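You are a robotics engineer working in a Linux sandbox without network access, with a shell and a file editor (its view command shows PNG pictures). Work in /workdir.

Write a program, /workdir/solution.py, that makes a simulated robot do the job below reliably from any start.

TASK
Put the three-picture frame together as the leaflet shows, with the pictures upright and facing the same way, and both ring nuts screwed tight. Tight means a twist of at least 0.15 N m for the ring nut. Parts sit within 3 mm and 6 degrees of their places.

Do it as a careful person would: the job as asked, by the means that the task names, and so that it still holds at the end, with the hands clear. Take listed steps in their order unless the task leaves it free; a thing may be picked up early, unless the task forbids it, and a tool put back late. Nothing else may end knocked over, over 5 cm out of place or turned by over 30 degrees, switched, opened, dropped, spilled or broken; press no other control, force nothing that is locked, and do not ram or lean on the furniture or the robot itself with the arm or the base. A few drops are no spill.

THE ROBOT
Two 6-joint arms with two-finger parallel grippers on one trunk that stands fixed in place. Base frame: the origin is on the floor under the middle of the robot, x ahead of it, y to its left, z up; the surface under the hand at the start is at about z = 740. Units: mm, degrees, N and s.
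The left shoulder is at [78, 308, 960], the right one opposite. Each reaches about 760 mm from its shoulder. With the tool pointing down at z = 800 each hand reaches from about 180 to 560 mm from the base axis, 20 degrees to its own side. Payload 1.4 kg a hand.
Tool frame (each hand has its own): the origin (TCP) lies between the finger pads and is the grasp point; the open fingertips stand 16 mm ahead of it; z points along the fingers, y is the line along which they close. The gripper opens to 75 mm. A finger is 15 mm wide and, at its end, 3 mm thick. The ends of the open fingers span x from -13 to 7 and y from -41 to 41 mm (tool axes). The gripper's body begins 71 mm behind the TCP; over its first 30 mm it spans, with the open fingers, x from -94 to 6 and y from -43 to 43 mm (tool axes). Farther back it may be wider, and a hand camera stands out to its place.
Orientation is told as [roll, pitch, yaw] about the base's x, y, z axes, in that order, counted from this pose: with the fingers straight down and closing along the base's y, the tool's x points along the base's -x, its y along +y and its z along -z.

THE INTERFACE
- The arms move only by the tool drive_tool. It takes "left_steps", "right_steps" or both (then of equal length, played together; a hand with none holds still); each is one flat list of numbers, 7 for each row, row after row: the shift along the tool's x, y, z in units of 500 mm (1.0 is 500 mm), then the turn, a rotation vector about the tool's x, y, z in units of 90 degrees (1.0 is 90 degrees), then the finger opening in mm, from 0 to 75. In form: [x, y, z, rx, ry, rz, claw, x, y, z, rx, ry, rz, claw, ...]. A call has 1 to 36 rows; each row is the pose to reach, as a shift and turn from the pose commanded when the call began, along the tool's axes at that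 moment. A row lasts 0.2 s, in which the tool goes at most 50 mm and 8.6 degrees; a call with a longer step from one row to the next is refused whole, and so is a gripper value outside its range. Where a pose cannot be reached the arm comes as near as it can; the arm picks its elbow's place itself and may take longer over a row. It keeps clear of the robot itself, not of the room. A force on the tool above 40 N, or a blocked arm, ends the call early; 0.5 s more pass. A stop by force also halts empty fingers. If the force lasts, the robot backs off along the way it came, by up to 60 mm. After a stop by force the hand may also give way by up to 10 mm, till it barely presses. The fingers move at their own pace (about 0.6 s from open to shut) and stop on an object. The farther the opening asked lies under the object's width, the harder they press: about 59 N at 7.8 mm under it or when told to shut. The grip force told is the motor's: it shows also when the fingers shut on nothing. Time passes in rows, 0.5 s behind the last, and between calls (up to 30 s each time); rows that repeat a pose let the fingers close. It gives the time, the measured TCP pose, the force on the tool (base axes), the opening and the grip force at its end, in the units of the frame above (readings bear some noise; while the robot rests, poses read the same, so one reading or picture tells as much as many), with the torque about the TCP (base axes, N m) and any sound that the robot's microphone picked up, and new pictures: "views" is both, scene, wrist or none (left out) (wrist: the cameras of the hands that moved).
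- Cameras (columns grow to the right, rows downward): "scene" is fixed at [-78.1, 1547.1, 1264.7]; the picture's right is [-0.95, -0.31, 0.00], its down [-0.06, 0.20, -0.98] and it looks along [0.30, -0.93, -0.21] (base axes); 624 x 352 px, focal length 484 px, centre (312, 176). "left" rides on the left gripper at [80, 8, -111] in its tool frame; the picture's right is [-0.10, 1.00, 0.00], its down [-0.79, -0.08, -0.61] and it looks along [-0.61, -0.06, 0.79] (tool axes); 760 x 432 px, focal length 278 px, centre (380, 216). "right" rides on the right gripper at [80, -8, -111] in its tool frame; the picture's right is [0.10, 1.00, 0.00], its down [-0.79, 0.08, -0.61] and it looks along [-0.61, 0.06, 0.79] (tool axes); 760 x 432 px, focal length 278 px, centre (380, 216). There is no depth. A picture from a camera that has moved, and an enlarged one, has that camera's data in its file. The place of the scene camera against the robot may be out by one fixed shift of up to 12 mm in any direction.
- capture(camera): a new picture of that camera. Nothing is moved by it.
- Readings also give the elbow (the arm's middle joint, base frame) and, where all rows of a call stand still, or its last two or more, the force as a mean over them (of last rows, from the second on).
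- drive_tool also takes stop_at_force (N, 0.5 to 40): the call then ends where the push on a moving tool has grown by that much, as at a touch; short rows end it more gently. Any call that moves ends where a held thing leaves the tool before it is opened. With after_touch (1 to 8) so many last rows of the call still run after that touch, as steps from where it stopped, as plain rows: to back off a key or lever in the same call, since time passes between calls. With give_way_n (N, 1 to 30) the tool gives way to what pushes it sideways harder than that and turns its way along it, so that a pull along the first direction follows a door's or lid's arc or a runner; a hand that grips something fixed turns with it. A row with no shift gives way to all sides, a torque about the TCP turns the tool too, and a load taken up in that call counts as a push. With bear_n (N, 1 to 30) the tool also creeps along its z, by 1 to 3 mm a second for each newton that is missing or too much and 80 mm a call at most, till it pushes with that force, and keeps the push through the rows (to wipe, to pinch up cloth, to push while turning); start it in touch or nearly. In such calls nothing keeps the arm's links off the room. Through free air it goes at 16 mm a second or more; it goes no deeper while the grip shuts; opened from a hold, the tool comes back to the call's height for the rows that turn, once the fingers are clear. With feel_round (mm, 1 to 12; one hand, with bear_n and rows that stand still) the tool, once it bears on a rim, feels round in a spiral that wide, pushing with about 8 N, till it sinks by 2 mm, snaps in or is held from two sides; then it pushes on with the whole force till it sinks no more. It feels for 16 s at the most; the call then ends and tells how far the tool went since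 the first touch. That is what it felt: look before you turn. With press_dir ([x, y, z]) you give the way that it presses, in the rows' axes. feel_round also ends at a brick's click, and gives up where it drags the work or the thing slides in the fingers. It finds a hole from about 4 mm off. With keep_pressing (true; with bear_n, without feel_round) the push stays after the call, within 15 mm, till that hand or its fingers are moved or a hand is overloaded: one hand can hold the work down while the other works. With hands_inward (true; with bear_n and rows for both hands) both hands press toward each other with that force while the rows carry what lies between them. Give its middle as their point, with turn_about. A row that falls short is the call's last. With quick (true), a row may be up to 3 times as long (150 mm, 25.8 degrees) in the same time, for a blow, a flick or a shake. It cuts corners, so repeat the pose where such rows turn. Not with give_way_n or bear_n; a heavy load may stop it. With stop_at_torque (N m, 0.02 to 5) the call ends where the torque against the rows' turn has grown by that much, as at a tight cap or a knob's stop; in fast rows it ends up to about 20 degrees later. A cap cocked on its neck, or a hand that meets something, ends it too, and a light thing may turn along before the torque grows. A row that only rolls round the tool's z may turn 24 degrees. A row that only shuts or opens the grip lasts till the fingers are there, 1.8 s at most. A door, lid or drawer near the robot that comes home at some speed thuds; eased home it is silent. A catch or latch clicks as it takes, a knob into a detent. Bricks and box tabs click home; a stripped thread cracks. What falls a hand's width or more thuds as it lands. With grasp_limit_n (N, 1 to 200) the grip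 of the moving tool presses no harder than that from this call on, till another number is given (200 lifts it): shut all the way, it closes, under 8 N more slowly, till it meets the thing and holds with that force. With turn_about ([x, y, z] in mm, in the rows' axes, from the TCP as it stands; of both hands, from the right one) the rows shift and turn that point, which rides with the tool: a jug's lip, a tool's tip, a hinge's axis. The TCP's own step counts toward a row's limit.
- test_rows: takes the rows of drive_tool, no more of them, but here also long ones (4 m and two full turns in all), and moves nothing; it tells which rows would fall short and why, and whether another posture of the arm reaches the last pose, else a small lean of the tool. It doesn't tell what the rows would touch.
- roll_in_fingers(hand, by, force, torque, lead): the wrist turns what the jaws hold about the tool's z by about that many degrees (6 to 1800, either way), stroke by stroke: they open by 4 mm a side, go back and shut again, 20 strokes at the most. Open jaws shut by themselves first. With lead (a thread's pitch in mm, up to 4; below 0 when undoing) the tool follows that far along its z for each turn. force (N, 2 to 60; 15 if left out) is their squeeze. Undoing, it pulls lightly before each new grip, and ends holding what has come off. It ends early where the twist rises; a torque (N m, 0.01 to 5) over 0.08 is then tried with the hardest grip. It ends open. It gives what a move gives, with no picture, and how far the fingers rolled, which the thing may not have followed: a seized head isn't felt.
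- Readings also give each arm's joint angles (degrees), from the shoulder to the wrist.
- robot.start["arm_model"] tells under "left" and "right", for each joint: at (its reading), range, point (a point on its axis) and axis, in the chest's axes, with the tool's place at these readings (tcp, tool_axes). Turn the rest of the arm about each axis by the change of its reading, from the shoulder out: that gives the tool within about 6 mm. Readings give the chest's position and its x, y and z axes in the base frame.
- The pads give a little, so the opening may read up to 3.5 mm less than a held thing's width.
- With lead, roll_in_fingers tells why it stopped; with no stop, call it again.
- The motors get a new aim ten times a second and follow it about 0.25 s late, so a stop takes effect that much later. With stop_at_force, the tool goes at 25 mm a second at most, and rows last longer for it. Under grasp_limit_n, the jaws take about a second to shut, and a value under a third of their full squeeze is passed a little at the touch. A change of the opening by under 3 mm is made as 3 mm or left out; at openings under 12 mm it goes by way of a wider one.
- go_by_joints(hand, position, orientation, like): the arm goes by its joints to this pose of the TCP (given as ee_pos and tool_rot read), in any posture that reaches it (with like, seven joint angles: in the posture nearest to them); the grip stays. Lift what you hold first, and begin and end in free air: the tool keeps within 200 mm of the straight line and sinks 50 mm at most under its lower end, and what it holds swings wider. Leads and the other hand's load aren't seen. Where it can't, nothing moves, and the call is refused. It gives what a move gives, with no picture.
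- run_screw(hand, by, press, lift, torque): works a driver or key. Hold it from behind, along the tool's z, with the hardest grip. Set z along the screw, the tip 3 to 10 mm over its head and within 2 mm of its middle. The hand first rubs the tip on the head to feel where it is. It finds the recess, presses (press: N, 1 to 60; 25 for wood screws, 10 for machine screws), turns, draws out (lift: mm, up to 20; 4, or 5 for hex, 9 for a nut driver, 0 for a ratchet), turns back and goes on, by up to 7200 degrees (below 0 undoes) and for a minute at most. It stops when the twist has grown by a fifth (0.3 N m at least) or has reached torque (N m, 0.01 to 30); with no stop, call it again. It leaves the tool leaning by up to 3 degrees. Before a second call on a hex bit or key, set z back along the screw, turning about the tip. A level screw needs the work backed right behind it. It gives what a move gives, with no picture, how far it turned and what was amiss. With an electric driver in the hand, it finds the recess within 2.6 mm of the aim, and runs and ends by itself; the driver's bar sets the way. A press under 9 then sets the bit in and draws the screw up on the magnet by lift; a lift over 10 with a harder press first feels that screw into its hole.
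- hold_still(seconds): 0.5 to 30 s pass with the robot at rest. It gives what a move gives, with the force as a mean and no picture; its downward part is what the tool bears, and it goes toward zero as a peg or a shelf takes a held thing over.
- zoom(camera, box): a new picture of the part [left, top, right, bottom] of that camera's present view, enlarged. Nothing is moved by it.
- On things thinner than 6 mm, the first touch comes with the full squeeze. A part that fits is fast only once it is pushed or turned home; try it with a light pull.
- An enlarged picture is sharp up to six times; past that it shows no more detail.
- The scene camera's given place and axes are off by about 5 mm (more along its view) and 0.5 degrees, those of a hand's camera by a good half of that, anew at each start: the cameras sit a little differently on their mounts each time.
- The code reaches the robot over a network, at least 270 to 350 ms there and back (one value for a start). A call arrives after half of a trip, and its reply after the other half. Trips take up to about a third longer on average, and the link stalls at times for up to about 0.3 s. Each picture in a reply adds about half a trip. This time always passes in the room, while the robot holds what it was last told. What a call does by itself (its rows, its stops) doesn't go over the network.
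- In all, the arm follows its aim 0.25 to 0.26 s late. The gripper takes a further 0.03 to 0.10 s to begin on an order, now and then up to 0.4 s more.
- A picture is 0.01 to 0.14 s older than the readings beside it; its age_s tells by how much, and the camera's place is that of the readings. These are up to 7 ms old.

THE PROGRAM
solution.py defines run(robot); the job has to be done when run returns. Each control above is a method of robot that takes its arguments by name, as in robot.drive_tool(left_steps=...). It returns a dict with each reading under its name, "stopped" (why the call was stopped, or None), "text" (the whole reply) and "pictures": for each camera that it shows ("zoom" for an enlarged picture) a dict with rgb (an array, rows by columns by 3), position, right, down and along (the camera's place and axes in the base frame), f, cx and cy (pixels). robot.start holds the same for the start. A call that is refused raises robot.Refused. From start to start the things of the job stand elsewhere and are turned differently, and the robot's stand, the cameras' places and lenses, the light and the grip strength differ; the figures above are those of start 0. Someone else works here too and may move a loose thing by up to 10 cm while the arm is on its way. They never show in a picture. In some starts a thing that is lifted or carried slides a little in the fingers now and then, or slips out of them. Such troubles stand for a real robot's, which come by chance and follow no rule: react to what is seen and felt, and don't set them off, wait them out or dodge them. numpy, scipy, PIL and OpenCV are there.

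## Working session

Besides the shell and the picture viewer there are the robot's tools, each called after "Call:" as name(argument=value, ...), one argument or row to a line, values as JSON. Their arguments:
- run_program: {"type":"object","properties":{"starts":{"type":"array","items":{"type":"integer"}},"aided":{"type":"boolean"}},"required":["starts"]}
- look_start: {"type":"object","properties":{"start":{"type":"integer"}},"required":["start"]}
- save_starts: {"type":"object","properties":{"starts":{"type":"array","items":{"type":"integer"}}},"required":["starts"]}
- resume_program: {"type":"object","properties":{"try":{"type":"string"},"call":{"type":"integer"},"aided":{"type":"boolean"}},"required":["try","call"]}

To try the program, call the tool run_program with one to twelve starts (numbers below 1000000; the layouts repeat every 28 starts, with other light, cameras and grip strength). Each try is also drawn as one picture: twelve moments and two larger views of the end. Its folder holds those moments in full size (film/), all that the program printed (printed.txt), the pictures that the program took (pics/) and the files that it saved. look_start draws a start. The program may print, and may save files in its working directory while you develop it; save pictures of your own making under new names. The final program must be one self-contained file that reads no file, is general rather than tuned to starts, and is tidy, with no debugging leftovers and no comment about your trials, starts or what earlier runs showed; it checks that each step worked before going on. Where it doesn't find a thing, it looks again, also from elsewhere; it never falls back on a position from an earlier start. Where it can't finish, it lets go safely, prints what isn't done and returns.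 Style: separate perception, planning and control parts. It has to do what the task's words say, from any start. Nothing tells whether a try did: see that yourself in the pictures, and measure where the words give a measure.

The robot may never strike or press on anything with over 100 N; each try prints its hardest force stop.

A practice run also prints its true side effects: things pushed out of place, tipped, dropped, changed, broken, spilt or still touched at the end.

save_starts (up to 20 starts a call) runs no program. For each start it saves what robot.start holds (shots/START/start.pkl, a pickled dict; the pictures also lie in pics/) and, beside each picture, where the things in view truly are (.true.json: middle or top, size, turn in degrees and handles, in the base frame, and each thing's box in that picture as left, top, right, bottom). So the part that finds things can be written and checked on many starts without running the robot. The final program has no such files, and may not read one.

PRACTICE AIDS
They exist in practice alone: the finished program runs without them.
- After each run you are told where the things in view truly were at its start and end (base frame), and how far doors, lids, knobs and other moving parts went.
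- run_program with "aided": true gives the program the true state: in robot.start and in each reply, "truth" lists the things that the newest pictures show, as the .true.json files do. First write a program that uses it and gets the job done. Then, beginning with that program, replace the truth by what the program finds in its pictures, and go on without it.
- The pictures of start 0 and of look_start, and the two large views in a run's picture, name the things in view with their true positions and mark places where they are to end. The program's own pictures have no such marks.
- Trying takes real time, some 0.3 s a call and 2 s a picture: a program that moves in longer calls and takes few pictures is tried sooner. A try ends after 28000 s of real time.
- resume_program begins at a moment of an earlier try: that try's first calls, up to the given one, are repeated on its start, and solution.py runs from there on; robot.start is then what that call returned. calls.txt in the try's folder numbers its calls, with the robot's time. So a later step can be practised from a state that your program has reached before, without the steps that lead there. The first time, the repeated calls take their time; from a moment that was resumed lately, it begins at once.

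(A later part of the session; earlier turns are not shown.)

```bash
cd /workdir && cat src/p80_skills.py src/p61_grips.py
```

```text
# ======================================================================================================================
# Control: skills
# ======================================================================================================================

Lookout = namedtuple("Lookout", "hand joints")
SHUT = 1.5
# Where one try after another is aimed, in units of the tolerance, in case the pictures mislead a little.
DITHER = 1.3 * np.array([(0, 0), (0, 0), (0, 0), (1, 0), (-1, 0), (0, 1), (0, -1), (0, 0)])


def sparing_step(J, miss):
    """The step that mends most of a miss with the fewest joints, since each joint that moves adds its own error."""
    count = J.shape[1]
    masks = lattice(*[(0, 1)] * count)[1:]
    steps = np.array([-np.linalg.solve((J * mask).T @ (J * mask) + 0.05 * np.eye(count), (J * mask).T @ miss) for mask in masks])
    return np.clip(steps[np.argmin(np.linalg.norm(miss + steps @ J.T, axis=1) + 0.3 * masks.sum(1))], -3, 3)


class Worker:
    """Looks at things, takes them, carries them and lowers them into places."""

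    def __init__(self, robot):
        self.world = Map()
        self.link, self.planner = Link(robot, self.world), Planner(self.world)
        self.left, self.right = self.hands = tuple(self.world.hands.values())
        self.arms = {hand: Arm(self.link, hand) for hand in self.hands}
        self.eyes = {hand: Eye(self.link, hand) for hand in self.hands}
        self.move, self.home, self.shunned = None, None, []

    def other(self, hand):
        return self.left if hand is self.right else self.right

    def go(self, hand, q):
        self.arms[hand].follow(self.planner.route(hand, q))

    def park(self, hand):
        q = joints_for(hand.side, shift(260, -430 * SENSE[hand.side], 1000) @ FINGERS_DOWN)
        if np.abs(q - hand.joints).max() > 3:
            self.go(hand, q)

    def calibrate(self, hand):
        """Finds where the camera sits on the hand, from the fingers that it sees."""
        for opening in (30, 48):
            self.arms[hand].set_jaws(opening)
            shot = self.eyes[hand].shoot(apply(hand.pose, [(0, -opening / 2, 5), (0, opening / 2, 5)]))
            self.eyes[hand].fit(shot, hand, finger_shape(hand.opening))

    def look(self, hand, thing, *others, frame=None, margin=10.0):
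        """Fits a thing, and others with it, in the closest picture of it (or of the points `frame`) that the camera
        gives from where it is. Tells whether the thing was found, along with one of the others at least."""
        shot = self.eyes[hand].shoot(apply(thing.pose, thing.kind.balls[:, :3]) if frame is None else frame, margin)
        around = [self.eyes[hand].fit(shot, body).found for body in others]
        return self.eyes[hand].fit(shot, thing).found and (any(around) or not others)

    def look_from(self, lookouts, frames, thing, *others, margin=10.0):
        """The same for several frames from each lookout; a lookout without joint angles is where its hand is."""
        def way(lookout):
            return 0 if lookout.joints is None else np.abs(lookout.joints - lookout.hand.joints).max()

        found = []
        for lookout in sorted(lookouts, key=way):
            if way(lookout) > 3:
                self.go(*lookout)
            found.append(any([self.look(lookout.hand, thing, *others, frame=frame, margin=margin) for frame in frames]))
        return found

    def take(self, hand, thing, grip):
        arm = self.arms[hand]
        self.park(self.other(hand))
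        arm.set_jaws(grip.opening, 1)
        self.go(hand, hand.joints_for(thing.pose @ grip.tool @ shift(z=-45)))
        self.shunned.append(thing.pose @ grip.tool)
        if not self.look(hand, thing, margin=15):
            self.world.loosen(thing, spread([3] * 3, [3] * 3))
            if not self.look(hand, thing, margin=25):
                raise Trouble(f"the {thing.kind.name} is not where it was")
        room = min((grip.opening - grip.width) / 2 - 1.5, 3.0)
        for tries in range(7):
            arm.glide(thing.pose @ grip.tool @ shift(z=-22), pace=8, learn=0.7)
            self.look(hand, thing)
            note('  near', offset(thing.pose @ grip.tool @ shift(z=-22), hand.pose))
            if abs(offset(hand.pose, thing.pose @ grip.tool @ shift(z=-22))[1]) < room + 0.08 * tries:
                break
            arm.glide(thing.pose @ grip.tool @ shift(z=-40), pace=10, learn=0)
        arm.glide(shift(z=-grip.sink) @ thing.pose @ grip.tool, pace=7, learn=0)
        miss, self.home = offset(thing.pose @ grip.tool, hand.pose), thing.pose
        if miss[2] < -4.5:
            note('take', thing.kind.name, hand.side, 'miss', miss)
            raise Trouble(f"the fingers do not get around the {thing.kind.name}")
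        for rider in self.world.things:
            if rider.carrier is thing:
                self.world.hand_over(rider, None)
        arm.set_jaws(0, 2)
        note('take', thing.kind.name, hand.side, 'miss', miss, 'width', hand.opening)
        if grip.width == RING_WIDTH and 2.5 < hand.opening < 5:     # the ring has rolled, and is held by its faces
            grip = grip._replace(tool=turn(2, 90) @ grip.tool, width=4.0)
        if not max(grip.width - 5, SHUT) < hand.opening < grip.width + 1.5:
            raise Trouble(f"the {thing.kind.name} is not in the fingers")
        doubt = spread(2, 1, 2, 5, 8, 5) if thing.kind is NUT else spread(1, 0.3, 1, 0.4, 1.5, 0.4)
        self.world.put(thing, inv(grip.tool @ nudge(miss * (1, 0, 1, 0, 1, 0))), recast(doubt, grip.tool), hand)
        arm.glide(shift(z=25) @ hand.pose, pace=8, learn=0)
        self.check_hold(thing)
        self.shunned.pop()

    def drag(self, nut, grips):
        """Hooks the fingertips into the ring of a lying nut that is hard to grip, and draws it into the open."""
        hand, hook, way = self.planner.best_drag(nut, grips)
        arm = self.arms[hand]
        self.park(self.other(hand))
        arm.set_jaws(0, 1)
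        self.go(hand, hand.joints_for(shift(z=35) @ nut.pose @ hook.tool))
        for height in (22, 16, -hook.sink):
            if not self.look(hand, nut, margin=15) and height > 20:
                raise Trouble("the ring nut is not where it was")
            arm.glide(shift(z=height) @ nut.pose @ hook.tool, learn=0.7 * (height > 0))
            note('  hook', height, hand.pose[:3, 3] - (nut.pose @ hook.tool)[:3, 3])
        arm.glide(pose(way) @ shift(z=-hook.sink) @ nut.pose @ hook.tool, pace=4, learn=0)
        note('  dragged', way, hand.pose[:3, 3] - (nut.pose @ hook.tool)[:3, 3])
        self.world.put(nut, pose(way) @ nut.pose, spread([10] * 3, [30] * 3))
        arm.glide(shift(z=35) @ hand.pose, pace=8, learn=0)
        arm.set_jaws(WIDEST, 1)

    def check_hold(self, thing, *others, lookouts=(), frames=(None,)):
        """Looks at a thing in the fingers, where it may have slid."""
        if thing.carrier.opening < SHUT:
            raise Trouble(f"the {thing.kind.name} has slipped out of the fingers")
        for slide, margin in ((spread(0.3, 0.05, 0.3, 0.1, 0.5, 0.1), 10), (spread(4, 0.3, 4, 1, 8, 1), 25)):
            self.world.loosen(thing, recast(slide, inv(thing.place)))
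            found = self.look_from(lookouts or [Lookout(thing.carrier, None)], frames, thing, *others, margin=margin)
            if all(found):
                break
        if not any(found):
            raise Trouble(f"the {thing.kind.name} is not seen where it should be")

    def carry(self, thing, place):
        self.go(thing.carrier, thing.carrier.joints_for(place @ inv(thing.place)))

    def let_go(self, thing, opening):
        hand = thing.carrier
        self.world.hand_over(thing, None)
        self.world.loosen(thing, spread([1] * 3, [1] * 3))
        self.arms[hand].set_jaws(opening, 3)
        self.arms[hand].glide(hand.pose @ shift(z=-40), pace=10, learn=0)

    def put_down(self, thing, place, opening):
        hand = thing.carrier
        self.carry(thing, shift(z=20) @ place)
        with suppress(Trouble):
            self.check_hold(thing)
        for depth in (5, 9, 13):
            self.arms[hand].glide(shift(z=-depth) @ place @ inv(thing.place), pace=4, learn=0)
            note('put down', depth, thing.pose[:3, 3] - place[:3, 3])
            if thing.pose[2, 3] - place[2, 3] > 2.5 - depth:
                break
        self.let_go(thing, opening)

    def fetch(self, thing, grips, goals, spots=()):
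        """Gets a thing into a hand in such a way that it can be brought to one of the goals."""
        for _ in range(5):
            if thing.carrier is None:
                self.move = move = self.planner.next_move(thing, grips, goals, spots, self.shunned)
                note('move', thing.kind.name, '%.2f' % move.cost, move.hand.side, 'lean %.0f' % (180 - tilt_of(move.grip.tool)), move.grip.width, move.place[:3, 3], move.final)
                if not np.isfinite(move.cost):
                    break
                self.take(move.hand, thing, move.grip)
            if self.move.final:
                costs = [np.abs(offset(stack([goal])[0], self.move.place)).max() / 300 for goal in goals]
                return self.move._replace(place=self.planner.easiest(thing, self.move.grip, goals, costs))
            turns, spots = np.arange(-30, 31, 10), [spot for spot in spots if np.abs(offset(spot, self.move.place)).max() > 5]
            places = pose(self.move.place[:3, 3]) @ turn(2, turns) @ pose(R=self.move.place[:3, :3])
            self.put_down(thing, self.planner.easiest(thing, self.move.grip, places, np.abs(turns) / 40), self.move.grip.opening)
            self.world.loosen(thing, spread([1] * 3, [2] * 3))
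            self.look(self.move.hand, thing)
        raise Trouble(f"no way was found to take the {thing.kind.name}")

    def held(self):
        return next((thing for thing in self.world.things if isinstance(thing.carrier, Hand)), None)

    def caught(self, thing):
        """Whether a held thing is still among others, so that it would drag them along."""
        return self.planner.clearance(thing.pose[None], thing.kind.balls, [thing])[0] < 0

    def draw_clear(self, hand):
        """Takes a hand straight up, till it is clear of everything along with what it holds."""
        poses = shift(z=np.arange(0.0, 121, 10)) @ hand.pose
        poses = poses[np.minimum.accumulate(np.isfinite(hand.joints_for(poses)).all(1))]
        clear = np.flatnonzero(self.planner.room(hand, hand.joints_for(poses)) > 15) if len(poses) else []
        if len(poses) > 1 and 0 not in clear:
            self.arms[hand].glide(poses[clear[0] if len(clear) else -1], pace=8, learn=0)

    def aim(self, thing, base, place, points, look, within, height=8.0):
        """Hovers a held thing over its pose `place` on `base`, such that a dip of the shoulder brings its `points`
        `within` so many mm (along x and y) of where they are then. `look()` brings the map up to date.
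        Returns the degrees of dip for each mm, and the height that the thing hovers at."""
        hand = thing.carrier
        arm, joints = self.arms[hand], [0, 1, 2, 5][:2 + len(points)]

        def misses(q):
            now, lower = (apply(inv(base.pose) @ hand.tool_at(q + dip * np.eye(6)[1]) @ thing.place, points) for dip in (0, 1))
            away = now - apply(place, points)
            aside = (away - (lower - now) * away[:, 2:] / (lower - now)[:, 2:])[:, :2]
            return np.r_[(aside / within).ravel(), (away[:, 2].min() - height) / 3], (now - lower)[:, 2].mean()

        def askew():
            now = inv(base.pose) @ thing.pose
            return np.abs(offset(place, now)[3:]).max() > 2.5 or np.ptp(apply(now, points)[:, 2]) > 6

        for trims in range(24):
            if trims == 0 or askew():
                arm.glide(*(base.pose @ shift(z=np.array([height + 10, height + 2])) @ place @ inv(thing.place)),
                          about=apply(thing.place, points).mean(0), learn=0.7)
                note('  level', offset(base.pose @ place, thing.pose)[3:], arm.centre)
            else:
                miss = misses(hand.joints)[0]
                J = np.array([misses(hand.joints + 0.1 * np.eye(6)[k])[0] - miss for k in joints]).T / 0.1
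                arm.trim(np.eye(6)[joints].T @ sparing_step(J, miss))
            if trims == 0 or trims % 5 == 4 or np.abs(misses(hand.joints)[0]).max() < 1 + 0.06 * trims:
                look()
            miss, sink = misses(hand.joints)
            note('  aim', trims, miss[:-1].reshape(-1, 2).ravel() * np.tile(within, len(points)), 'h %.1f' % (height + 3 * miss[-1]), offset(base.pose @ place, thing.pose)[3:])
            if np.abs(miss).max() < 1 + 0.06 * trims and not askew():
                return 1 / sink, height + 3 * miss[-1]
        raise Trouble(f"the {thing.kind.name} cannot be brought over its place")

    def peck(self, thing, base, place, points, look, within, depth, tries=0):
        """Aims, and dips to `depth` mm below the place. Returns the degrees of dip for each mm."""
        rate, height = self.aim(thing, base, shift(*DITHER[tries] * within) @ place, points, look, within)
        self.arms[thing.carrier].dip(rate * (height + depth))
        note('  PECK c%d' % CALLS[0], *(apply(inv(base.pose) @ thing.pose, points) - apply(place, points)))
        return rate

    def lower(self, thing, base, places, about=(0, 0, 0), pace=4.0):
        self.arms[thing.carrier].glide(*(base.pose @ stack(places) @ inv(thing.place)), about=apply(thing.place, about), pace=pace, learn=0)
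def grip_at(point, frame, lean, bite=0.0):
    """The tool's pose with its fingers `lean` degrees off the frame's -z, and `point` `bite` mm ahead of the TCP."""
    return pose(point) @ frame @ turn(1, -lean) @ FINGERS_DOWN @ shift(z=-bite)


def post_grips(beside_rod):
    """Grips across the grooves, across the faces and, shallow enough to stay in front of a rod, on the near flange."""
    by_grooves = [Grip(grip_at((0, 0, 70), turn(2, yaw), lean), 17.9, 42, (lean - 15) ** 2 / 4000 + 0.4 * (lean < 0), final=not beside_rod)
                  for yaw in (0, 180) for lean in range(-30, 51, 10)]
    by_faces = [Grip(grip_at((0, 0, 70), turn(2, yaw), lean), 20.0, 42, 0.1 + (lean - 5) ** 2 / 2500 + 0.4 * (lean < 0), final=lean >= 0)
                for yaw in (90, 270) for lean in range(-30, 51, 10)]
    by_flange = [Grip(grip_at((0, 0, 74), turn(2, yaw) @ shift(x=-back), lean), 17.9, 42, 0.1 + (lean - 30) ** 2 / 4000, brush=(FOOT,))
                 for yaw in (0, 180) for lean, back in ((35, 19), (45, 17), (55, 17))]
    return by_grooves + by_faces + by_flange * beside_rod


def lying_post_grips():
    """Fingertip grips on a post that lies; those near its top that lean little can stand it up."""
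    return [Grip(grip_at((0, 0, z), turn(2, yaw), lean, 11) @ turn(2, spin), 20.0 if yaw % 180 else 17.9, 30, 0.0, 1.0, lean < 70)
            for yaw in range(0, 360, 90) for z, lean, spin in ((66, 50, 0), (66, 65, 0), (55, 80, 0), (43, 90, 0), (30, 115, 0),
                                                                 (55, 65, 180), (43, 90, 180), (30, 105, 180))]


def card_grips():
    """Grips across the edges and, for where those are out of reach, across the faces."""
    return ([Grip(grip_at((0, 0, 60), np.eye(4), lean, 8), 70.0, WIDEST, (lean - 25) ** 2 / 5000) for lean in range(10, 61, 5)]
            + [Grip(grip_at((0, 0, 60), turn(2, yaw) @ shift(x=along), lean, 8), 5.0, 30, 1.2 + (lean - 20) ** 2 / 5000 + (along / 60) ** 2)
               for yaw in (90, 270) for along in (0, -12, -22) for lean in range(10, 56, 5)])


def head_grips():
    return [Grip(grip_at((0, 0, 8), turn(2, yaw) @ shift(x=along), lean, 9.7 + lean / 10), 34.0, 56, (lean - 20) ** 2 / 5000 + (along / 40) ** 2)
            for yaw in (90, 270) for along in (0, -15, -30) for lean in range(0, 41, 5)]


def lying_tool(point, frame, lean, width, height):
    """The tool's pose on a point of a nut that lies as LYING tells, with the lowest fingertip this high."""
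    tool = grip_at(apply(LYING, point), frame, lean, 10)
    tips = apply(tool, gripper_balls(width + 6)[:, :3])
    lowest = tips[np.abs(tips[:, 2] - tips[:, 2].min()) < 0.5].mean(0)
    aside = (apply(LYING, point) - lowest) @ frame[:3, 0] * frame[:3, 0] * (1, 1, 0) * min(abs(lean) / 30, 1) * (0.6 if lean > 0 else 0.3)
    return inv(LYING) @ pose(aside) @ shift(z=height - lowest[2]) @ tool


def lying_nut_grips():
    """Grips across the barrel, the higher ones for a nut next to a rim, and across the edges of the ring."""
    grips = [Grip(lying_tool(RING, turn(2, 0), -32, RING_WIDTH, 0.7), RING_WIDTH, 42, 0.15, 1.5)]
    for yaw, skew, lean, roll in itertools.product((0, 180), (-30, -15, 0, 15, 30), (-12, 0, 15, 30, 42), (-30, -15, 0, 15, 30)):
        frame, width = turn(2, yaw + skew) @ turn(0, roll), BARREL_WIDTH + abs(skew) / 8
        cost = (lean ** 2 + 3 * roll ** 2 + 4 * skew ** 2) / 12000
        grips.append(Grip(lying_tool((0, 0, 6), frame, lean, BARREL_WIDTH, 1.5 - abs(roll) // 30 / 2), width, width + 10, cost, 0.0, skew == 0 and abs(roll) < 20))
        if abs(roll) < 20:
            grips.append(Grip(lying_tool((0, 0, 6), frame, lean, BARREL_WIDTH, 6.5 - 0.1 * abs(roll)), width, width + 10, cost + 0.7, 1.5, False))
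        if roll == 0 and abs(skew) < 20:
            grips.append(Grip(lying_tool(RING, frame, lean, RING_WIDTH, 0.7), RING_WIDTH, 34, cost + 0.15, 1.5, False))
    return grips


def ring_hooks():
    """The shut hand with its lowest fingertip in the ring of a lying nut."""
    hooks = []
    for yaw, lean, roll in itertools.product(range(0, 360, 15), (15, 30, 42, 55), (-60, 0, 60)):
        tool = turn(2, yaw) @ turn(1, -lean) @ turn(2, roll) @ FINGERS_DOWN
        tips = apply(tool, lattice((-5, 7), (-3, 3), 16))
        lowest = np.r_[tips[tips[:, 2] < tips[:, 2].min() + 5, :2].mean(0), tips[:, 2].min()]
        tool = inv(LYING) @ pose(apply(LYING, RING) * (1, 1, 0) - lowest) @ tool
        hooks.append(Grip(tool, 0.0, 0, ((lean - 30) ** 2 + roll ** 2 / 4) / 3000, 1.0, False))
    return hooks


def standing_nut_grips():
    return [turning_grip(yaw, lean) for yaw in (0, 70, 90, 110, 180, 250, 270, 290) for lean in (10, 20, 30, 40)]


def turning_grip(yaw, lean):
    """A grip from above on an upright nut: on its barrel, or at a yaw of 0 or 180 on the edges of its ring."""
    return Grip(grip_at((0, 0, 7), turn(2, yaw), lean, 16), BARREL_WIDTH if yaw % 180 else RING_WIDTH, 44, lean ** 2 / 8000 + 0.1 * (yaw % 180 == 0))
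```

```bash
cd /workdir && cat src/p70_ctrl.py src/p85_survey.py src/p99_run.py; cat mk.sh blob.sh; cat src/dev_resume.py src/dev_full.py
```

```text
# ======================================================================================================================
# Control: the link to the robot, and arms that make up for their own friction
# ======================================================================================================================

class Link:
    """Makes the calls, and hands every reading on to the map."""

    def __init__(self, robot, world):
        self.robot, self.world = robot, world
        self.read(robot.start)

    def call(self, control, **arguments):
        try:
            reply = getattr(self.robot, control)(**arguments)
        except self.robot.Refused as refusal:
            raise Trouble(f"{control} was refused: {refusal}") from refusal
        self.read(reply)
        return reply

    def read(self, reply):
        for side, hand in self.world.hands.items():
            if side + "_ee_pos" not in reply:
                continue
            q = np.delete(np.array(reply[side + "_joint angles"], float), 2)
            tool = pose(reply[side + "_ee_pos"], Rotation.from_euler("xyz", reply[side + "_tool_rot"], degrees=True).as_matrix())
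            J = joint_jacobian(side, q)
            q += np.linalg.solve(J.T @ J + 0.5 * np.eye(6), J.T @ offset(tool_at(side, q), tool @ FINGERS_DOWN))
            if hand.reading is not None:
                hand.play = np.clip(hand.play - (q - hand.reading) / 0.15, -1, 1)
                self.world.moved(hand, np.abs(q - hand.reading).max())
            hand.reading, hand.opening = q, float(reply[side + "_grip_width"])


class Arm:
    """Moves one hand. A joint stops short of its command by a lag that depends on the way it last went;
    the commands lead by that lag, which is learned as the arm moves."""
    FRICTION = np.array([0.38, 0.8, 0.68, 0.42, 0.42, 0.4])
    CREEP_GAIN = np.array([0.3, 0.3, 0.3, 1, 1, 0.7])

    def __init__(self, link, hand):
        self.link, self.hand, self.side = link, hand, hand.side
        self.commanded, self.jaws = None, WIDEST
        self.centre, self.band = np.zeros(6), self.FRICTION.copy()
        self.synchronise()

    def synchronise(self):
        """Gives the arm an absolute command, so that the rows that follow start from a known pose."""
        q = np.clip(self.hand.reading + self.centre, *JOINT_RANGES)
        self.commanded, tool = tool_at(self.side, self.hand.reading), tool_at(self.side, q)
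        angles = Rotation.from_matrix((tool @ inv(FINGERS_DOWN))[:3, :3]).as_euler("xyz", degrees=True)
        with suppress(Trouble):
            self.link.call("go_by_joints", hand=self.side, position=tool[:3, 3].tolist(), orientation=angles.tolist(), like=np.insert(q, 2, 0).tolist())
            self.commanded = tool

    def send(self, poses, jaws=None, **options):
        """Commands these poses, a row each. Any stop is trouble, unless it only tells that something shifted in the
        jaws as they moved."""
        standing, self.jaws = jaws is not None, self.jaws if jaws is None else float(jaws)
        poses = stepped(stack([self.commanded, poses]), 45, 8)
        while len(poses):
            rows = np.c_[offset(self.commanded, poses) / (500, 500, 500, 90, 90, 90), np.full(len(poses), self.jaws)][:36]
            rows = rows[np.maximum.accumulate(np.linalg.norm(rows[:, 3:6], axis=1)) < 1.9]
            reply = self.link.call("drive_tool", **{self.side + "_steps": rows.ravel().tolist()}, **options)
            self.commanded, poses = poses[len(rows) - 1], poses[len(rows):]
            astray = np.linalg.norm(self.commanded[:3, 3] - tool_at(self.side, self.hand.reading)[:3, 3]) > 35
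            if reply["stopped"] or astray:
                self.synchronise()
                if not standing:
                    raise Trouble(f"the {self.side} arm was stopped: {reply['stopped'] or 'it fell short'}")
                return self.link.call("drive_tool", **{self.side + "_steps": [0, 0, 0, 0, 0, 0, self.jaws] * 3})
        return reply

    def follow(self, path, learn=0.4, **options):
        """Takes the joints along a path. Where nothing is in the way, the share `learn` of the miss corrects the lag,
        and so does the creeping of joints that were to stay still."""
        hand, path = self.hand, np.asarray(path, float)
        if not np.isfinite(path).all():
            raise Trouble(f"the {self.side} arm cannot reach")
        anchor = start = hand.joints
        way, run, aims = np.zeros(6), np.zeros(6), []
        for q in path:
            going = np.abs(q - anchor) > np.where(way == np.sign(q - anchor), 0.0, 0.03)
            turned = going & (np.sign(q - anchor) != way)
            run = np.where(turned, 0, run) + going * np.abs(q - anchor)
            way, anchor = np.where(going, np.sign(q - anchor), way), np.where(going, q, anchor)
            aims.append(anchor + way * self.band * np.interp(run, (0, 0.1, 0.8, 2), (0.2, 0.62, 0.8, 1)))
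        reply = self.send(tool_at(self.side, np.array(aims) + self.centre), **options)
        hand.play = np.where(run > 1.0, -way, hand.play)
        short = learn * np.clip(anchor - hand.joints, -1, 1) * (run > 0.5)
        crept = np.clip(hand.joints - start, -1, 1) * (run == 0) * (learn > 0)
        self.centre = np.clip(self.centre + 0.8 * short - self.CREEP_GAIN * (crept + 0.3 * self.band * np.clip(crept / 0.2, -1, 1) ** 3), -1, 1)
        self.band = np.clip(self.band + 0.2 * short * way, 0.6 * self.FRICTION, 1.5 * self.FRICTION)
        return reply

    def glide(self, *goals, pace=6.0, about=(0, 0, 0), **options):
        """Goes through the tool poses on straight lines for the tool's point `about`, by `pace` mm a row.
        A wrist joint that would only stick and slip is held still, and the big joints make up for it."""
        hand, point = self.hand, pose(about)
        poses = stepped(stack([hand.pose, *goals]) @ point, pace, min(0.6 * pace, 5.0)) @ inv(point)
        path = np.clip(hand.joints_for(poses, loosely=True), *JOINT_RANGES)
        if np.abs(offset(poses, hand.tool_at(path))).max() > 8:
            raise Trouble(f"the {self.side} arm cannot reach")
        still = (np.abs(path - hand.joints).max(0) < 0.55) & (np.arange(6) > 2)
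        J = (adjoint(inv(point)) @ joint_jacobian(self.side, hand.joints))[:3]
        withheld = (path - hand.joints) * still
        path = path - withheld + np.pad(withheld @ np.linalg.solve(J[:, :3], J).T, ((0, 0), (0, 3)))
        return self.follow(path, **options)

    def trim(self, step):
        """Turns some joints by small angles. Each swings out first, so that it always comes in from the same side."""
        out = -np.array([1.2, 1.8, 1.8, 2, 2, 2.5]) * (step != 0)
        self.follow(self.hand.joints + step + np.outer((0.7, 1, 1, 0.75, 0.5, 0.3, 0.15, 0.05, 0), out), learn=0.45)

    def dip(self, degrees):
        """Lowers the tool by the shoulder alone: the other joints stay stuck, so the way is known exactly."""
        self.follow(self.hand.joints + np.outer((0.6, 1), degrees * np.eye(6)[1]), learn=0)

    def set_jaws(self, opening, rows=3, **options):
        return self.send(stack([self.commanded] * rows), opening, **options)


class Eye:
    """Takes pictures with one hand's camera and corrects the map by them."""

    def __init__(self, link, hand):
        self.link, self.world, self.hand = link, link.world, hand
        first = Shot(link.robot.start["pictures"][hand.side])
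        self.focal, self.size = first.f, first.size

    def shoot(self, points=None, margin=12.0):
        """The whole picture, or the closest enlargement that shows these points with a margin in mm."""
        if points is not None:
            seen = apply(inv(self.hand.camera), np.reshape(points, (-1, 3)))
            pixels = self.focal * seen[:, :2] / np.maximum(seen[:, 2:], 1) + self.size / 2
            rim = self.focal * margin / max(seen[:, 2].min(), 50)
            half = self.size / 2 * max(1 / 6, ((np.ptp(pixels, axis=0) + 2 * rim) / self.size).max())
            if half[0] < 0.42 * self.size[0]:
                middle = np.clip((pixels.min(0) + pixels.max(0)) / 2, half, self.size - half)
                reply = self.link.call("zoom", camera=self.hand.side, box=np.r_[middle - half, middle + half].tolist())
                return Shot(reply["pictures"]["zoom"])
        return Shot(self.link.call("capture", camera=self.hand.side)["pictures"][self.hand.side])

    def trial(self, shot, body, shape=None):
        """Fits a thing where it is expected. The fit agrees if enough of the outline lies there, and the thing
        counts as found if enough of it shows as well."""
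        seen, _, doubt = self.world.expect(body, self.hand)
        shape = shape or body.kind.shape
        fit = fit_shape(shape, seen, shot, self.world.blockers(self.hand, body), doubt + shape.error)
        step = offset(seen, fit.seen)
        fit.agrees = fit.support > max(0.55, 0.95 - 0.05 * fit.pieces) and step @ np.linalg.solve(doubt + shape.error, step) < 60
        fit.found = fit.agrees and fit.pieces >= 8
        return fit

    def fit(self, shot, body, shape=None):
        """Fits a thing, and corrects the map if the fit agrees."""
        fit = self.trial(shot, body, shape)
        if fit.agrees:
            self.world.saw(body, self.hand, fit, (shape or body.kind.shape).error)
        return fit


# ======================================================================================================================
# Control: taking stock of the table
# ======================================================================================================================

class Surveyor(Worker):
    """Looks over the table, from one outlook after another, till all things of the job are on the map."""
    STOCK = {FOOT: 1, LEAFLET: 1, HEAD: 1, POST: 4, CARD: 3, TRAY: 2, NUT: 2}
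    # For the left hand, and mirrored for the right one: the TCP's place, its forward lean and its yaw.
    OUTLOOKS = (((330, 90, 1010, 18, -10), (300, 340, 1020, 12, 0), (350, 280, 1000, 28, 0)),
                ((420, 200, 960, 15, -20), (280, 430, 980, 25, -15), (430, 300, 960, 20, 0)),
                ((270, 200, 990, 0, 0), (360, 20, 980, 10, -25), (300, 480, 1000, 10, 20), (400, 420, 980, 30, 10)))

    def __init__(self, robot):
        super().__init__(robot)
        self.strayed, self.bar, self.fallen = set(), 0.0, []

    def every(self, kind):
        return [thing for thing in self.world.things if thing.kind is kind]

    def missing(self):
        return [kind for kind, count in self.STOCK.items() if len(self.every(kind)) < count]

    def loose(self, kind):
        """The things of a kind that are not yet part of the frame."""
        return [thing for thing in self.every(kind) if not isinstance(thing.carrier, Thing)]

    def survey(self):
        """Forgets what stands on the table, apart from the frame, and finds it anew. Poor fits and fallen parts are
        taken only after the first outlooks have shown nothing better."""
        for thing in [thing for thing in self.world.things if thing.carrier is None and thing.kind not in (FOOT, HOLDER)]:
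            self.world.remove(thing)
        self.shunned, self.strayed = self.shunned[-6:], set(self.hands)
        for outlooks, self.bar, self.fallen in zip(self.OUTLOOKS, (0.75, 0.7, 0.0), ([], FALLEN, FALLEN)):
            for hand in self.hands:
                for x, y, z, lean, yaw in outlooks:
                    if self.missing() or outlooks is self.OUTLOOKS[0]:
                        side = -SENSE[hand.side]
                        self.go(hand, joints_for(hand.side, shift(x, side * y, z) @ turn(2, side * yaw) @ turn(1, -lean) @ FINGERS_DOWN))
                        self.scan(hand)
                self.park(hand)
        self.strayed.clear()
        for thing in self.loose(POST) + self.loose(CARD) + self.loose(HEAD):
            if tilt_of(thing.pose) < 45:
                self.world.rests(thing, (0, 0, 0), self.floor_under(thing), 0.5)

    def floor_under(self, thing):
        return TABLE + 5 * any(np.all(np.abs(apply(inv(tray.pose), thing.pose[:3, 3])[:2]) < (160, 100)) for tray in self.every(TRAY))

    def inspect(self, thing):
        """Finds a small thing anew from close by, along with what is around it."""
        point = apply(thing.pose, thing.kind.middle)
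        hand = self.left if point[1] > 0 else self.right
        self.park(self.other(hand))
        self.world.remove(thing)
        known = self.every(thing.kind)
        for wanted in ((0.5, 0, -1), (0.4, 0.7, -1), (0.4, -0.7, -1)):
            self.go(hand, self.planner.viewpoint(hand, point, 260, wanted, 50))
            self.scan(hand)
            if self.every(thing.kind) != known:
                return self.every(thing.kind)[-1]
        raise Trouble(f"the {thing.kind.name} is not where it was")

    def scan(self, hand):
        """Checks the large things that are known in the hand's whole picture, and looks for the missing ones.
        The foot rail comes first, since all else is placed against it."""
        shot = self.eyes[hand].shoot()
        overview = Overview(shot, hand.camera)
        if hand in self.strayed:
            if not (self.orient(hand, overview) if self.every(FOOT) else self.seek(hand, overview, CLUES[FOOT])):
                return
            self.strayed.remove(hand)
        for thing in [thing for kind in (FOOT, HEAD, POST, TRAY, LEAFLET) for thing in self.every(kind) if kind is not POST or thing.carrier is None]:
            if np.linalg.norm(thing.pose[:3, 3] - hand.camera[:3, 3]) < Overview.RANGE:
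                self.eyes[hand].fit(shot, thing)
        for clue in [*CLUES.values(), *self.fallen]:
            self.seek(hand, overview, clue)

    def orient(self, hand, overview):
        """Ties a hand to the frame, though either of them may be far from where the map has it."""
        foot, clue, memory = self.every(FOOT)[0], CLUES[FOOT], self.world.memory()
        parts = [thing for kind in (HEAD, FOOT, POST) for thing in self.every(kind) if foot in (thing, thing.carrier)]

        def trial(ground):
            self.world.recall(memory)
            if ground is not None:
                if foot.carrier:
                    self.world.loosen(foot.carrier, spread(60, 60, 0, 0, 0, 15))
                self.world.glimpsed(foot, hand, ground @ clue.rests[0], 1.3 * clue.step, clue.spin)
            fits = [self.eyes[hand].fit(overview.shot, part) for part in parts]
            note('ORIENT', hand.side, ground is not None and ground[:2, 3], *['%.2f/%d' % (fit.support, fit.pieces) for fit in fits])
            share = sum(fit.support * fit.pieces for fit in fits) / (sum(fit.pieces for fit in fits) + 4)
            return share * any(fit.found for fit in fits) - 0.05 * (ground is not None)

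        grounds, scores = [None], [trial(None)]
        while len(grounds) < 4 and max(scores) < 0.72:
            self.world.recall(memory)
            ground = overview.guess(clue, hand.camera, self.world.blockers(hand)[:2], grounds[1:])
            if ground is None:
                break
            grounds.append(ground)
            scores.append(trial(ground))
        self.world.recall(memory)
        return max(scores) > 0.6 and trial(grounds[np.argmax(scores)]) > 0.6

    def seek(self, hand, overview, clue):
        """Looks closely at the likely places for things of a kind; tells whether all of them are known then."""
        tried = []
        while clue.kind in self.missing() and len(tried) < 8:
            ground = self.guess(hand, overview, clue, tried)
            if ground is None:
                break
            tried.append(ground)
            self.discover(hand, clue, ground)
        return clue.kind not in self.missing()

    def guess(self, hand, overview, clue, tried):
        """The likeliest place for a thing that is neither tried nor taken by a known thing."""
        back, base = inv(hand.camera), next(iter(self.every(clue.base)), None)
        if base:
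            known = self.every(clue.kind)
        else:
            known = [thing for thing in self.world.things
                     if thing.kind not in (TRAY, PEG) and (clue.kind is NUT or thing.carrier not in self.every(TRAY))]
        blockers = self.world.blockers(hand)[:2] + [(back @ thing.pose, thing.kind.bounds, 3.0) for thing in known]
        taken = tried + [thing.pose for thing in self.every(TRAY) if clue.kind is TRAY]
        return overview.guess(clue, hand.camera, blockers, taken, base)

    def suppose(self, hand, clue, ground, rest):
        """Puts a thing on the map as it was glimpsed, with the holder, collar or stand that it comes in."""
        doubt = spread(1000, 1000, clue.give, clue.sway, clue.sway, 300)
        thing = self.world.add(clue.kind, ground @ rest, recast(doubt, inv(rest)))
        self.world.glimpsed(thing, hand, thing.pose, 1.3 * clue.step, clue.spin)
        if clue.kind in SUPPORTS and tilt_of(rest) < 45:
            self.world.add(SUPPORTS[clue.kind], np.eye(4), 1e-4 * np.eye(6), thing)
        return thing

    def discover(self, hand, clue, ground):
        """Looks closely at a place where a thing may be, and keeps the thing on the map if its outline is there."""
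        eye, kind, fits = self.eyes[hand], clue.kind, []
        shot = eye.shoot(np.concatenate([apply(ground @ rest, corners_of(box)) for rest in clue.rests for box in kind.bounds]))
        for rest in clue.rests:
            thing = self.suppose(hand, clue, ground, rest)
            fits.append(eye.trial(shot, thing))
            self.world.remove(thing)
        fit, rest = max(zip(fits, clue.rests), key=lambda pair: pair[0].found * pair[0].support * pair[0].pieces / (pair[0].pieces + 10))
        note_discovery(hand, kind, shot, ground, fit, fits, hand.camera @ fit.seen @ inv(rest), self.world.blockers(hand))
        if fit.found and fit.support > max(clue.support, self.bar) and fit.pieces >= clue.pieces:
            turned = yaw_of(inv(ground) @ hand.camera @ fit.seen @ inv(rest))
            thing = self.suppose(hand, clue, ground @ turn(2, turned), rest)
            self.world.saw(thing, hand, fit, kind.shape.error)
            if kind is CARD:
                thing.hue = art_hue(shot, fit.seen)
            if kind is TRAY:
                for fixture, place in LEFT_FIXTURES if thing.pose[1, 3] > 0 else RIGHT_FIXTURES:
                    self.world.add(fixture, turn(2, 180 * (thing.pose[0, 0] < 0)) @ place, 1e-4 * np.eye(6), thing)


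def run(robot):
    job = Assembly(robot)
    steps = job.steps()
    while steps and job.attempt(steps[0][1]):
        step_done(job, steps[0][0])
        steps.pop(0)
    job.leave()
    print("Not done: " + "; ".join(name for name, _ in steps) + "." if steps else "The frame is put together.")
#!/bin/bash
# ./mk.sh            -> the final single file (logging lines stripped)
# ./mk.sh dev files  -> development build
python3 - "$@" <<'P'
import sys, glob, re
parts = [open(f).read().strip('\n') for f in sorted(glob.glob('/workdir/src/p[0-9]*.py'))]
text = '\n\n\n'.join(parts) + '\n'
if len(sys.argv) > 1:
    text += ''.join(open(f).read() for f in ['/workdir/src/dev_base.py'] + sys.argv[1:])
else:
    text = ''.join(l for l in text.splitlines(True) if not re.match(r'\s*(note\(|note_discovery\(|report\(|step_done\(|SCORE\[)', l))
open('/workdir/solution.py', 'w').write(text)
P
cd /workdir && python3 -c "import solution"
#!/bin/bash
python3 -c "
import base64,zlib,sys
print('BLOB = %r' % base64.b64encode(zlib.compress(open('$1','rb').read(),9)).decode())" > src/dev_blob.py
def step_done(job, name):
    note('DONE c%d' % CALLS[0], 't%d' % LOG[-1]['t'], name); checkpoint(job, 'c%d' % CALLS[0]); NOTES.pop(); dump()
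def run(robot):
    try:
        job = restore(robot, BLOB); job.link.read(robot.start); job.__dict__.setdefault('fallen', FALLEN)
        for name, step in job.steps()[FIRST:LAST]:
            if not job.attempt(step): print('not done', name); break
            step_done(job, name)
        job.leave()
    except Exception: traceback.print_exc(); note('CRASH', traceback.format_exc()[-300:])
    finally: dump()

_run = run
def step_done(job, name):
    note('DONE c%d' % CALLS[0], 't%d' % LOG[-1]['t'], name); checkpoint(job, 'c%d' % CALLS[0]); NOTES.pop(); dump_notes()
def on_trouble(job): pass
def dump_notes(): open('notes.txt', 'w').write('\n'.join(NOTES) + '\n')
def run(robot):
    try: _run(robot)
    except Exception: traceback.print_exc(); note('CRASH', traceback.format_exc()[-300:])
    finally: dump()
```

```bash
cd /workdir && grep -n "ROD_TOP\b.*=\|HEAD_SEAT.*=\|HEAD_TOP.*=" src/p30_parts.py; W=170 ./nt 047_start93 | awk '/picture 3/{f=1} f' | grep -v "  aim\|level" | head -60; for r in runs/047_* runs/046_*; do echo -n "$r: "; W=170 ./nt ${r#runs/} | grep -c "ends"; done
```

```text
12:ROD_TOP = 96.0
13:HEAD_SEAT, HEAD_TOP = 70.8, 86.8
DONE c341 t625 picture 3
move head rail 0.24 right lean 10 34.00 [417.94 -31.66 846.88] True
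  near [-1.13 0.91 0.06 0.42 0.00 -0.03]
take head rail right miss [-0.15 0.37 -0.38 0.44 -0.03 -0.11] width 33.60
  view [-0.04 0.52 -0.85] [190.29 -229.61 -158.37] q [39.43 39.26 65.64 66.41 81.51 -50.77]
  view [-0.04 0.52 -0.85] [189.94 -229.23 -158.39] q [39.44 39.23 65.69 66.39 81.51 -50.77]
  PECK c374 [0.04 0.45 -3.11] [0.50 0.48 0.90]
  ends [-0.01 0.55 94.21] [0.75 0.55 95.37]
  PECK c391 [-0.61 -0.09 -3.57] [-0.22 -0.07 0.20]
  ends [0.11 -0.19 95.55] [0.36 -0.19 95.02]
  PECK c410 [0.13 -0.20 -2.55] [0.62 -0.19 0.13]
  ends [0.83 -0.10 96.06] [0.70 -0.11 95.05]
  PECK c421 [0.47 -0.33 -2.10] [0.71 -0.32 0.48]
  ends [0.61 -0.30 95.84] [0.76 -0.30 95.02]
  PECK c437 [-0.98 1.06 -1.93] [0.28 1.08 0.76]
  ends [-0.18 0.88 96.44] [-0.67 0.88 94.96]
  PECK c453 [0.22 0.99 -1.38] [-0.46 1.00 -0.07]
  ends [-0.12 1.04 96.23] [0.69 1.04 95.16]
  PECK c476 [-0.67 -1.01 -1.87] [0.40 -1.00 0.27]
  ends [0.30 -0.99 95.59] [-0.38 -0.99 95.14]
  PECK c492 [-1.70 -0.51 -3.42] [0.10 -0.47 1.18]
  ends [0.18 -0.23 95.85] [-1.02 -0.23 94.97]
TROUBLE c497 the head rail does not go onto the rods
  view [-0.05 0.50 -0.86] [190.40 -230.60 -158.39] q [40.01 40.33 63.56 68.91 84.44 -50.75]
  view [-0.05 0.50 -0.86] [190.58 -229.23 -157.75] q [40.01 40.32 63.57 68.88 84.48 -50.72]
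  PECK c524 [-0.43 0.47 -3.18] [-0.03 0.49 0.48]
  ends [0.11 0.50 96.63] [0.24 0.50 94.71]
  PECK c540 [-0.37 -0.23 -1.77] [0.28 -0.22 0.88]
  ends [0.17 -0.20 96.52] [-0.25 -0.20 94.90]
  PECK c557 [-0.44 -0.23 -2.05] [0.15 -0.21 1.03]
  ends [-0.09 -0.28 96.30] [-0.34 -0.28 95.22]
  PECK c568 [0.61 -0.18 -2.27] [0.94 -0.16 0.55]
  ends [0.35 -0.37 95.82] [0.83 -0.37 95.05]
  PECK c586 [-0.74 0.61 -1.90] [-0.06 0.62 0.29]
  ends [-0.06 0.61 96.63] [-0.33 0.60 94.98]
  PECK c603 [0.10 1.81 -1.83] [0.38 1.83 1.09]
  ends [0.29 1.82 96.77] [0.54 1.81 95.11]
  PECK c619 [0.06 -0.97 -4.84] [0.11 -0.95 -1.69]
  ends [0.28 -0.50 91.73] [1.07 -0.52 94.95]
  PECK c642 [-1.04 0.00 -2.82] [-0.21 0.03 1.39]
  ends [-0.18 0.03 96.51] [-0.38 0.03 95.12]
TROUBLE c647 the head rail does not go onto the rods
put down 5 [0.66 0.16 0.13]
ORIENT left False 0.90/45 0.86/17 0.97/16 0.79/20 0.92/20
ORIENT left False 0.90/45 0.86/17 0.97/16 0.79/20 0.92/20
D v751 l leaflet score 0.91  sup [1.00] 25 at 740,10 tilt 3 dz 2 
D v752 l ring nut score 0.98  sup [0.89 0.89 0.89] 43 at 553,319 tilt 0 dz -0 true 9
D v753 l ring nut score 0.77  sup [0.88 0.87 0.87] 45 at 574,124 tilt 1 dz -7 true 11
D v755 l tray score 0.75  sup [0.99] 34 at 450,320 tilt 0 dz -0 true 33
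ORIENT right False 0.91/43 0.92/18 0.92/18 0.84/17 0.98/12
ORIENT right False 0.91/43 0.92/18 0.92/18 0.84/17 0.98/12
D v770 r head rail score 0.88  sup [0.96 0.96 0.94] 41 at 416,-293 tilt 1 dz 7 true 42
D v771 r tray score 0.71  sup [0.96] 38 at 420,-350 tilt 0 dz 0 true 35
move head rail 0.25 right lean 10 34.00 [418.17 -30.86 846.84] True
  near [-0.06 -0.12 -0.84 0.01 -0.23 -0.29]
take head rail right miss [2.15 -0.33 -0.59 -0.00 0.41 -0.21] width 33.60
  view [-0.05 0.53 -0.85] [190.71 -229.43 -156.31] q [39.24 38.98 66.51 65.85 81.64 -51.03]
  view [-0.05 0.53 -0.85] [191.07 -229.53 -157.11] q [39.25 38.94 66.56 65.83 81.64 -51.02]
  PECK c726 [0.29 0.43 -2.75] [0.33 0.45 -0.11]
  ends [0.76 0.58 94.35] [1.14 0.58 94.90]
runs/047_start100: 3
runs/047_start101: 4
runs/047_start102: 2
runs/047_start84: 2
runs/047_start86: 0
runs/047_start89: 3
runs/047_start92: 3
runs/047_start93: 71
runs/047_start94: 6
runs/047_start97: 3
runs/046_start103: 3
runs/046_start85: 3
runs/046_start87: 7
runs/046_start88: 3
runs/046_start90: 3
runs/046_start96: 2
runs/046_start98: 3
runs/046_start99: 3
```

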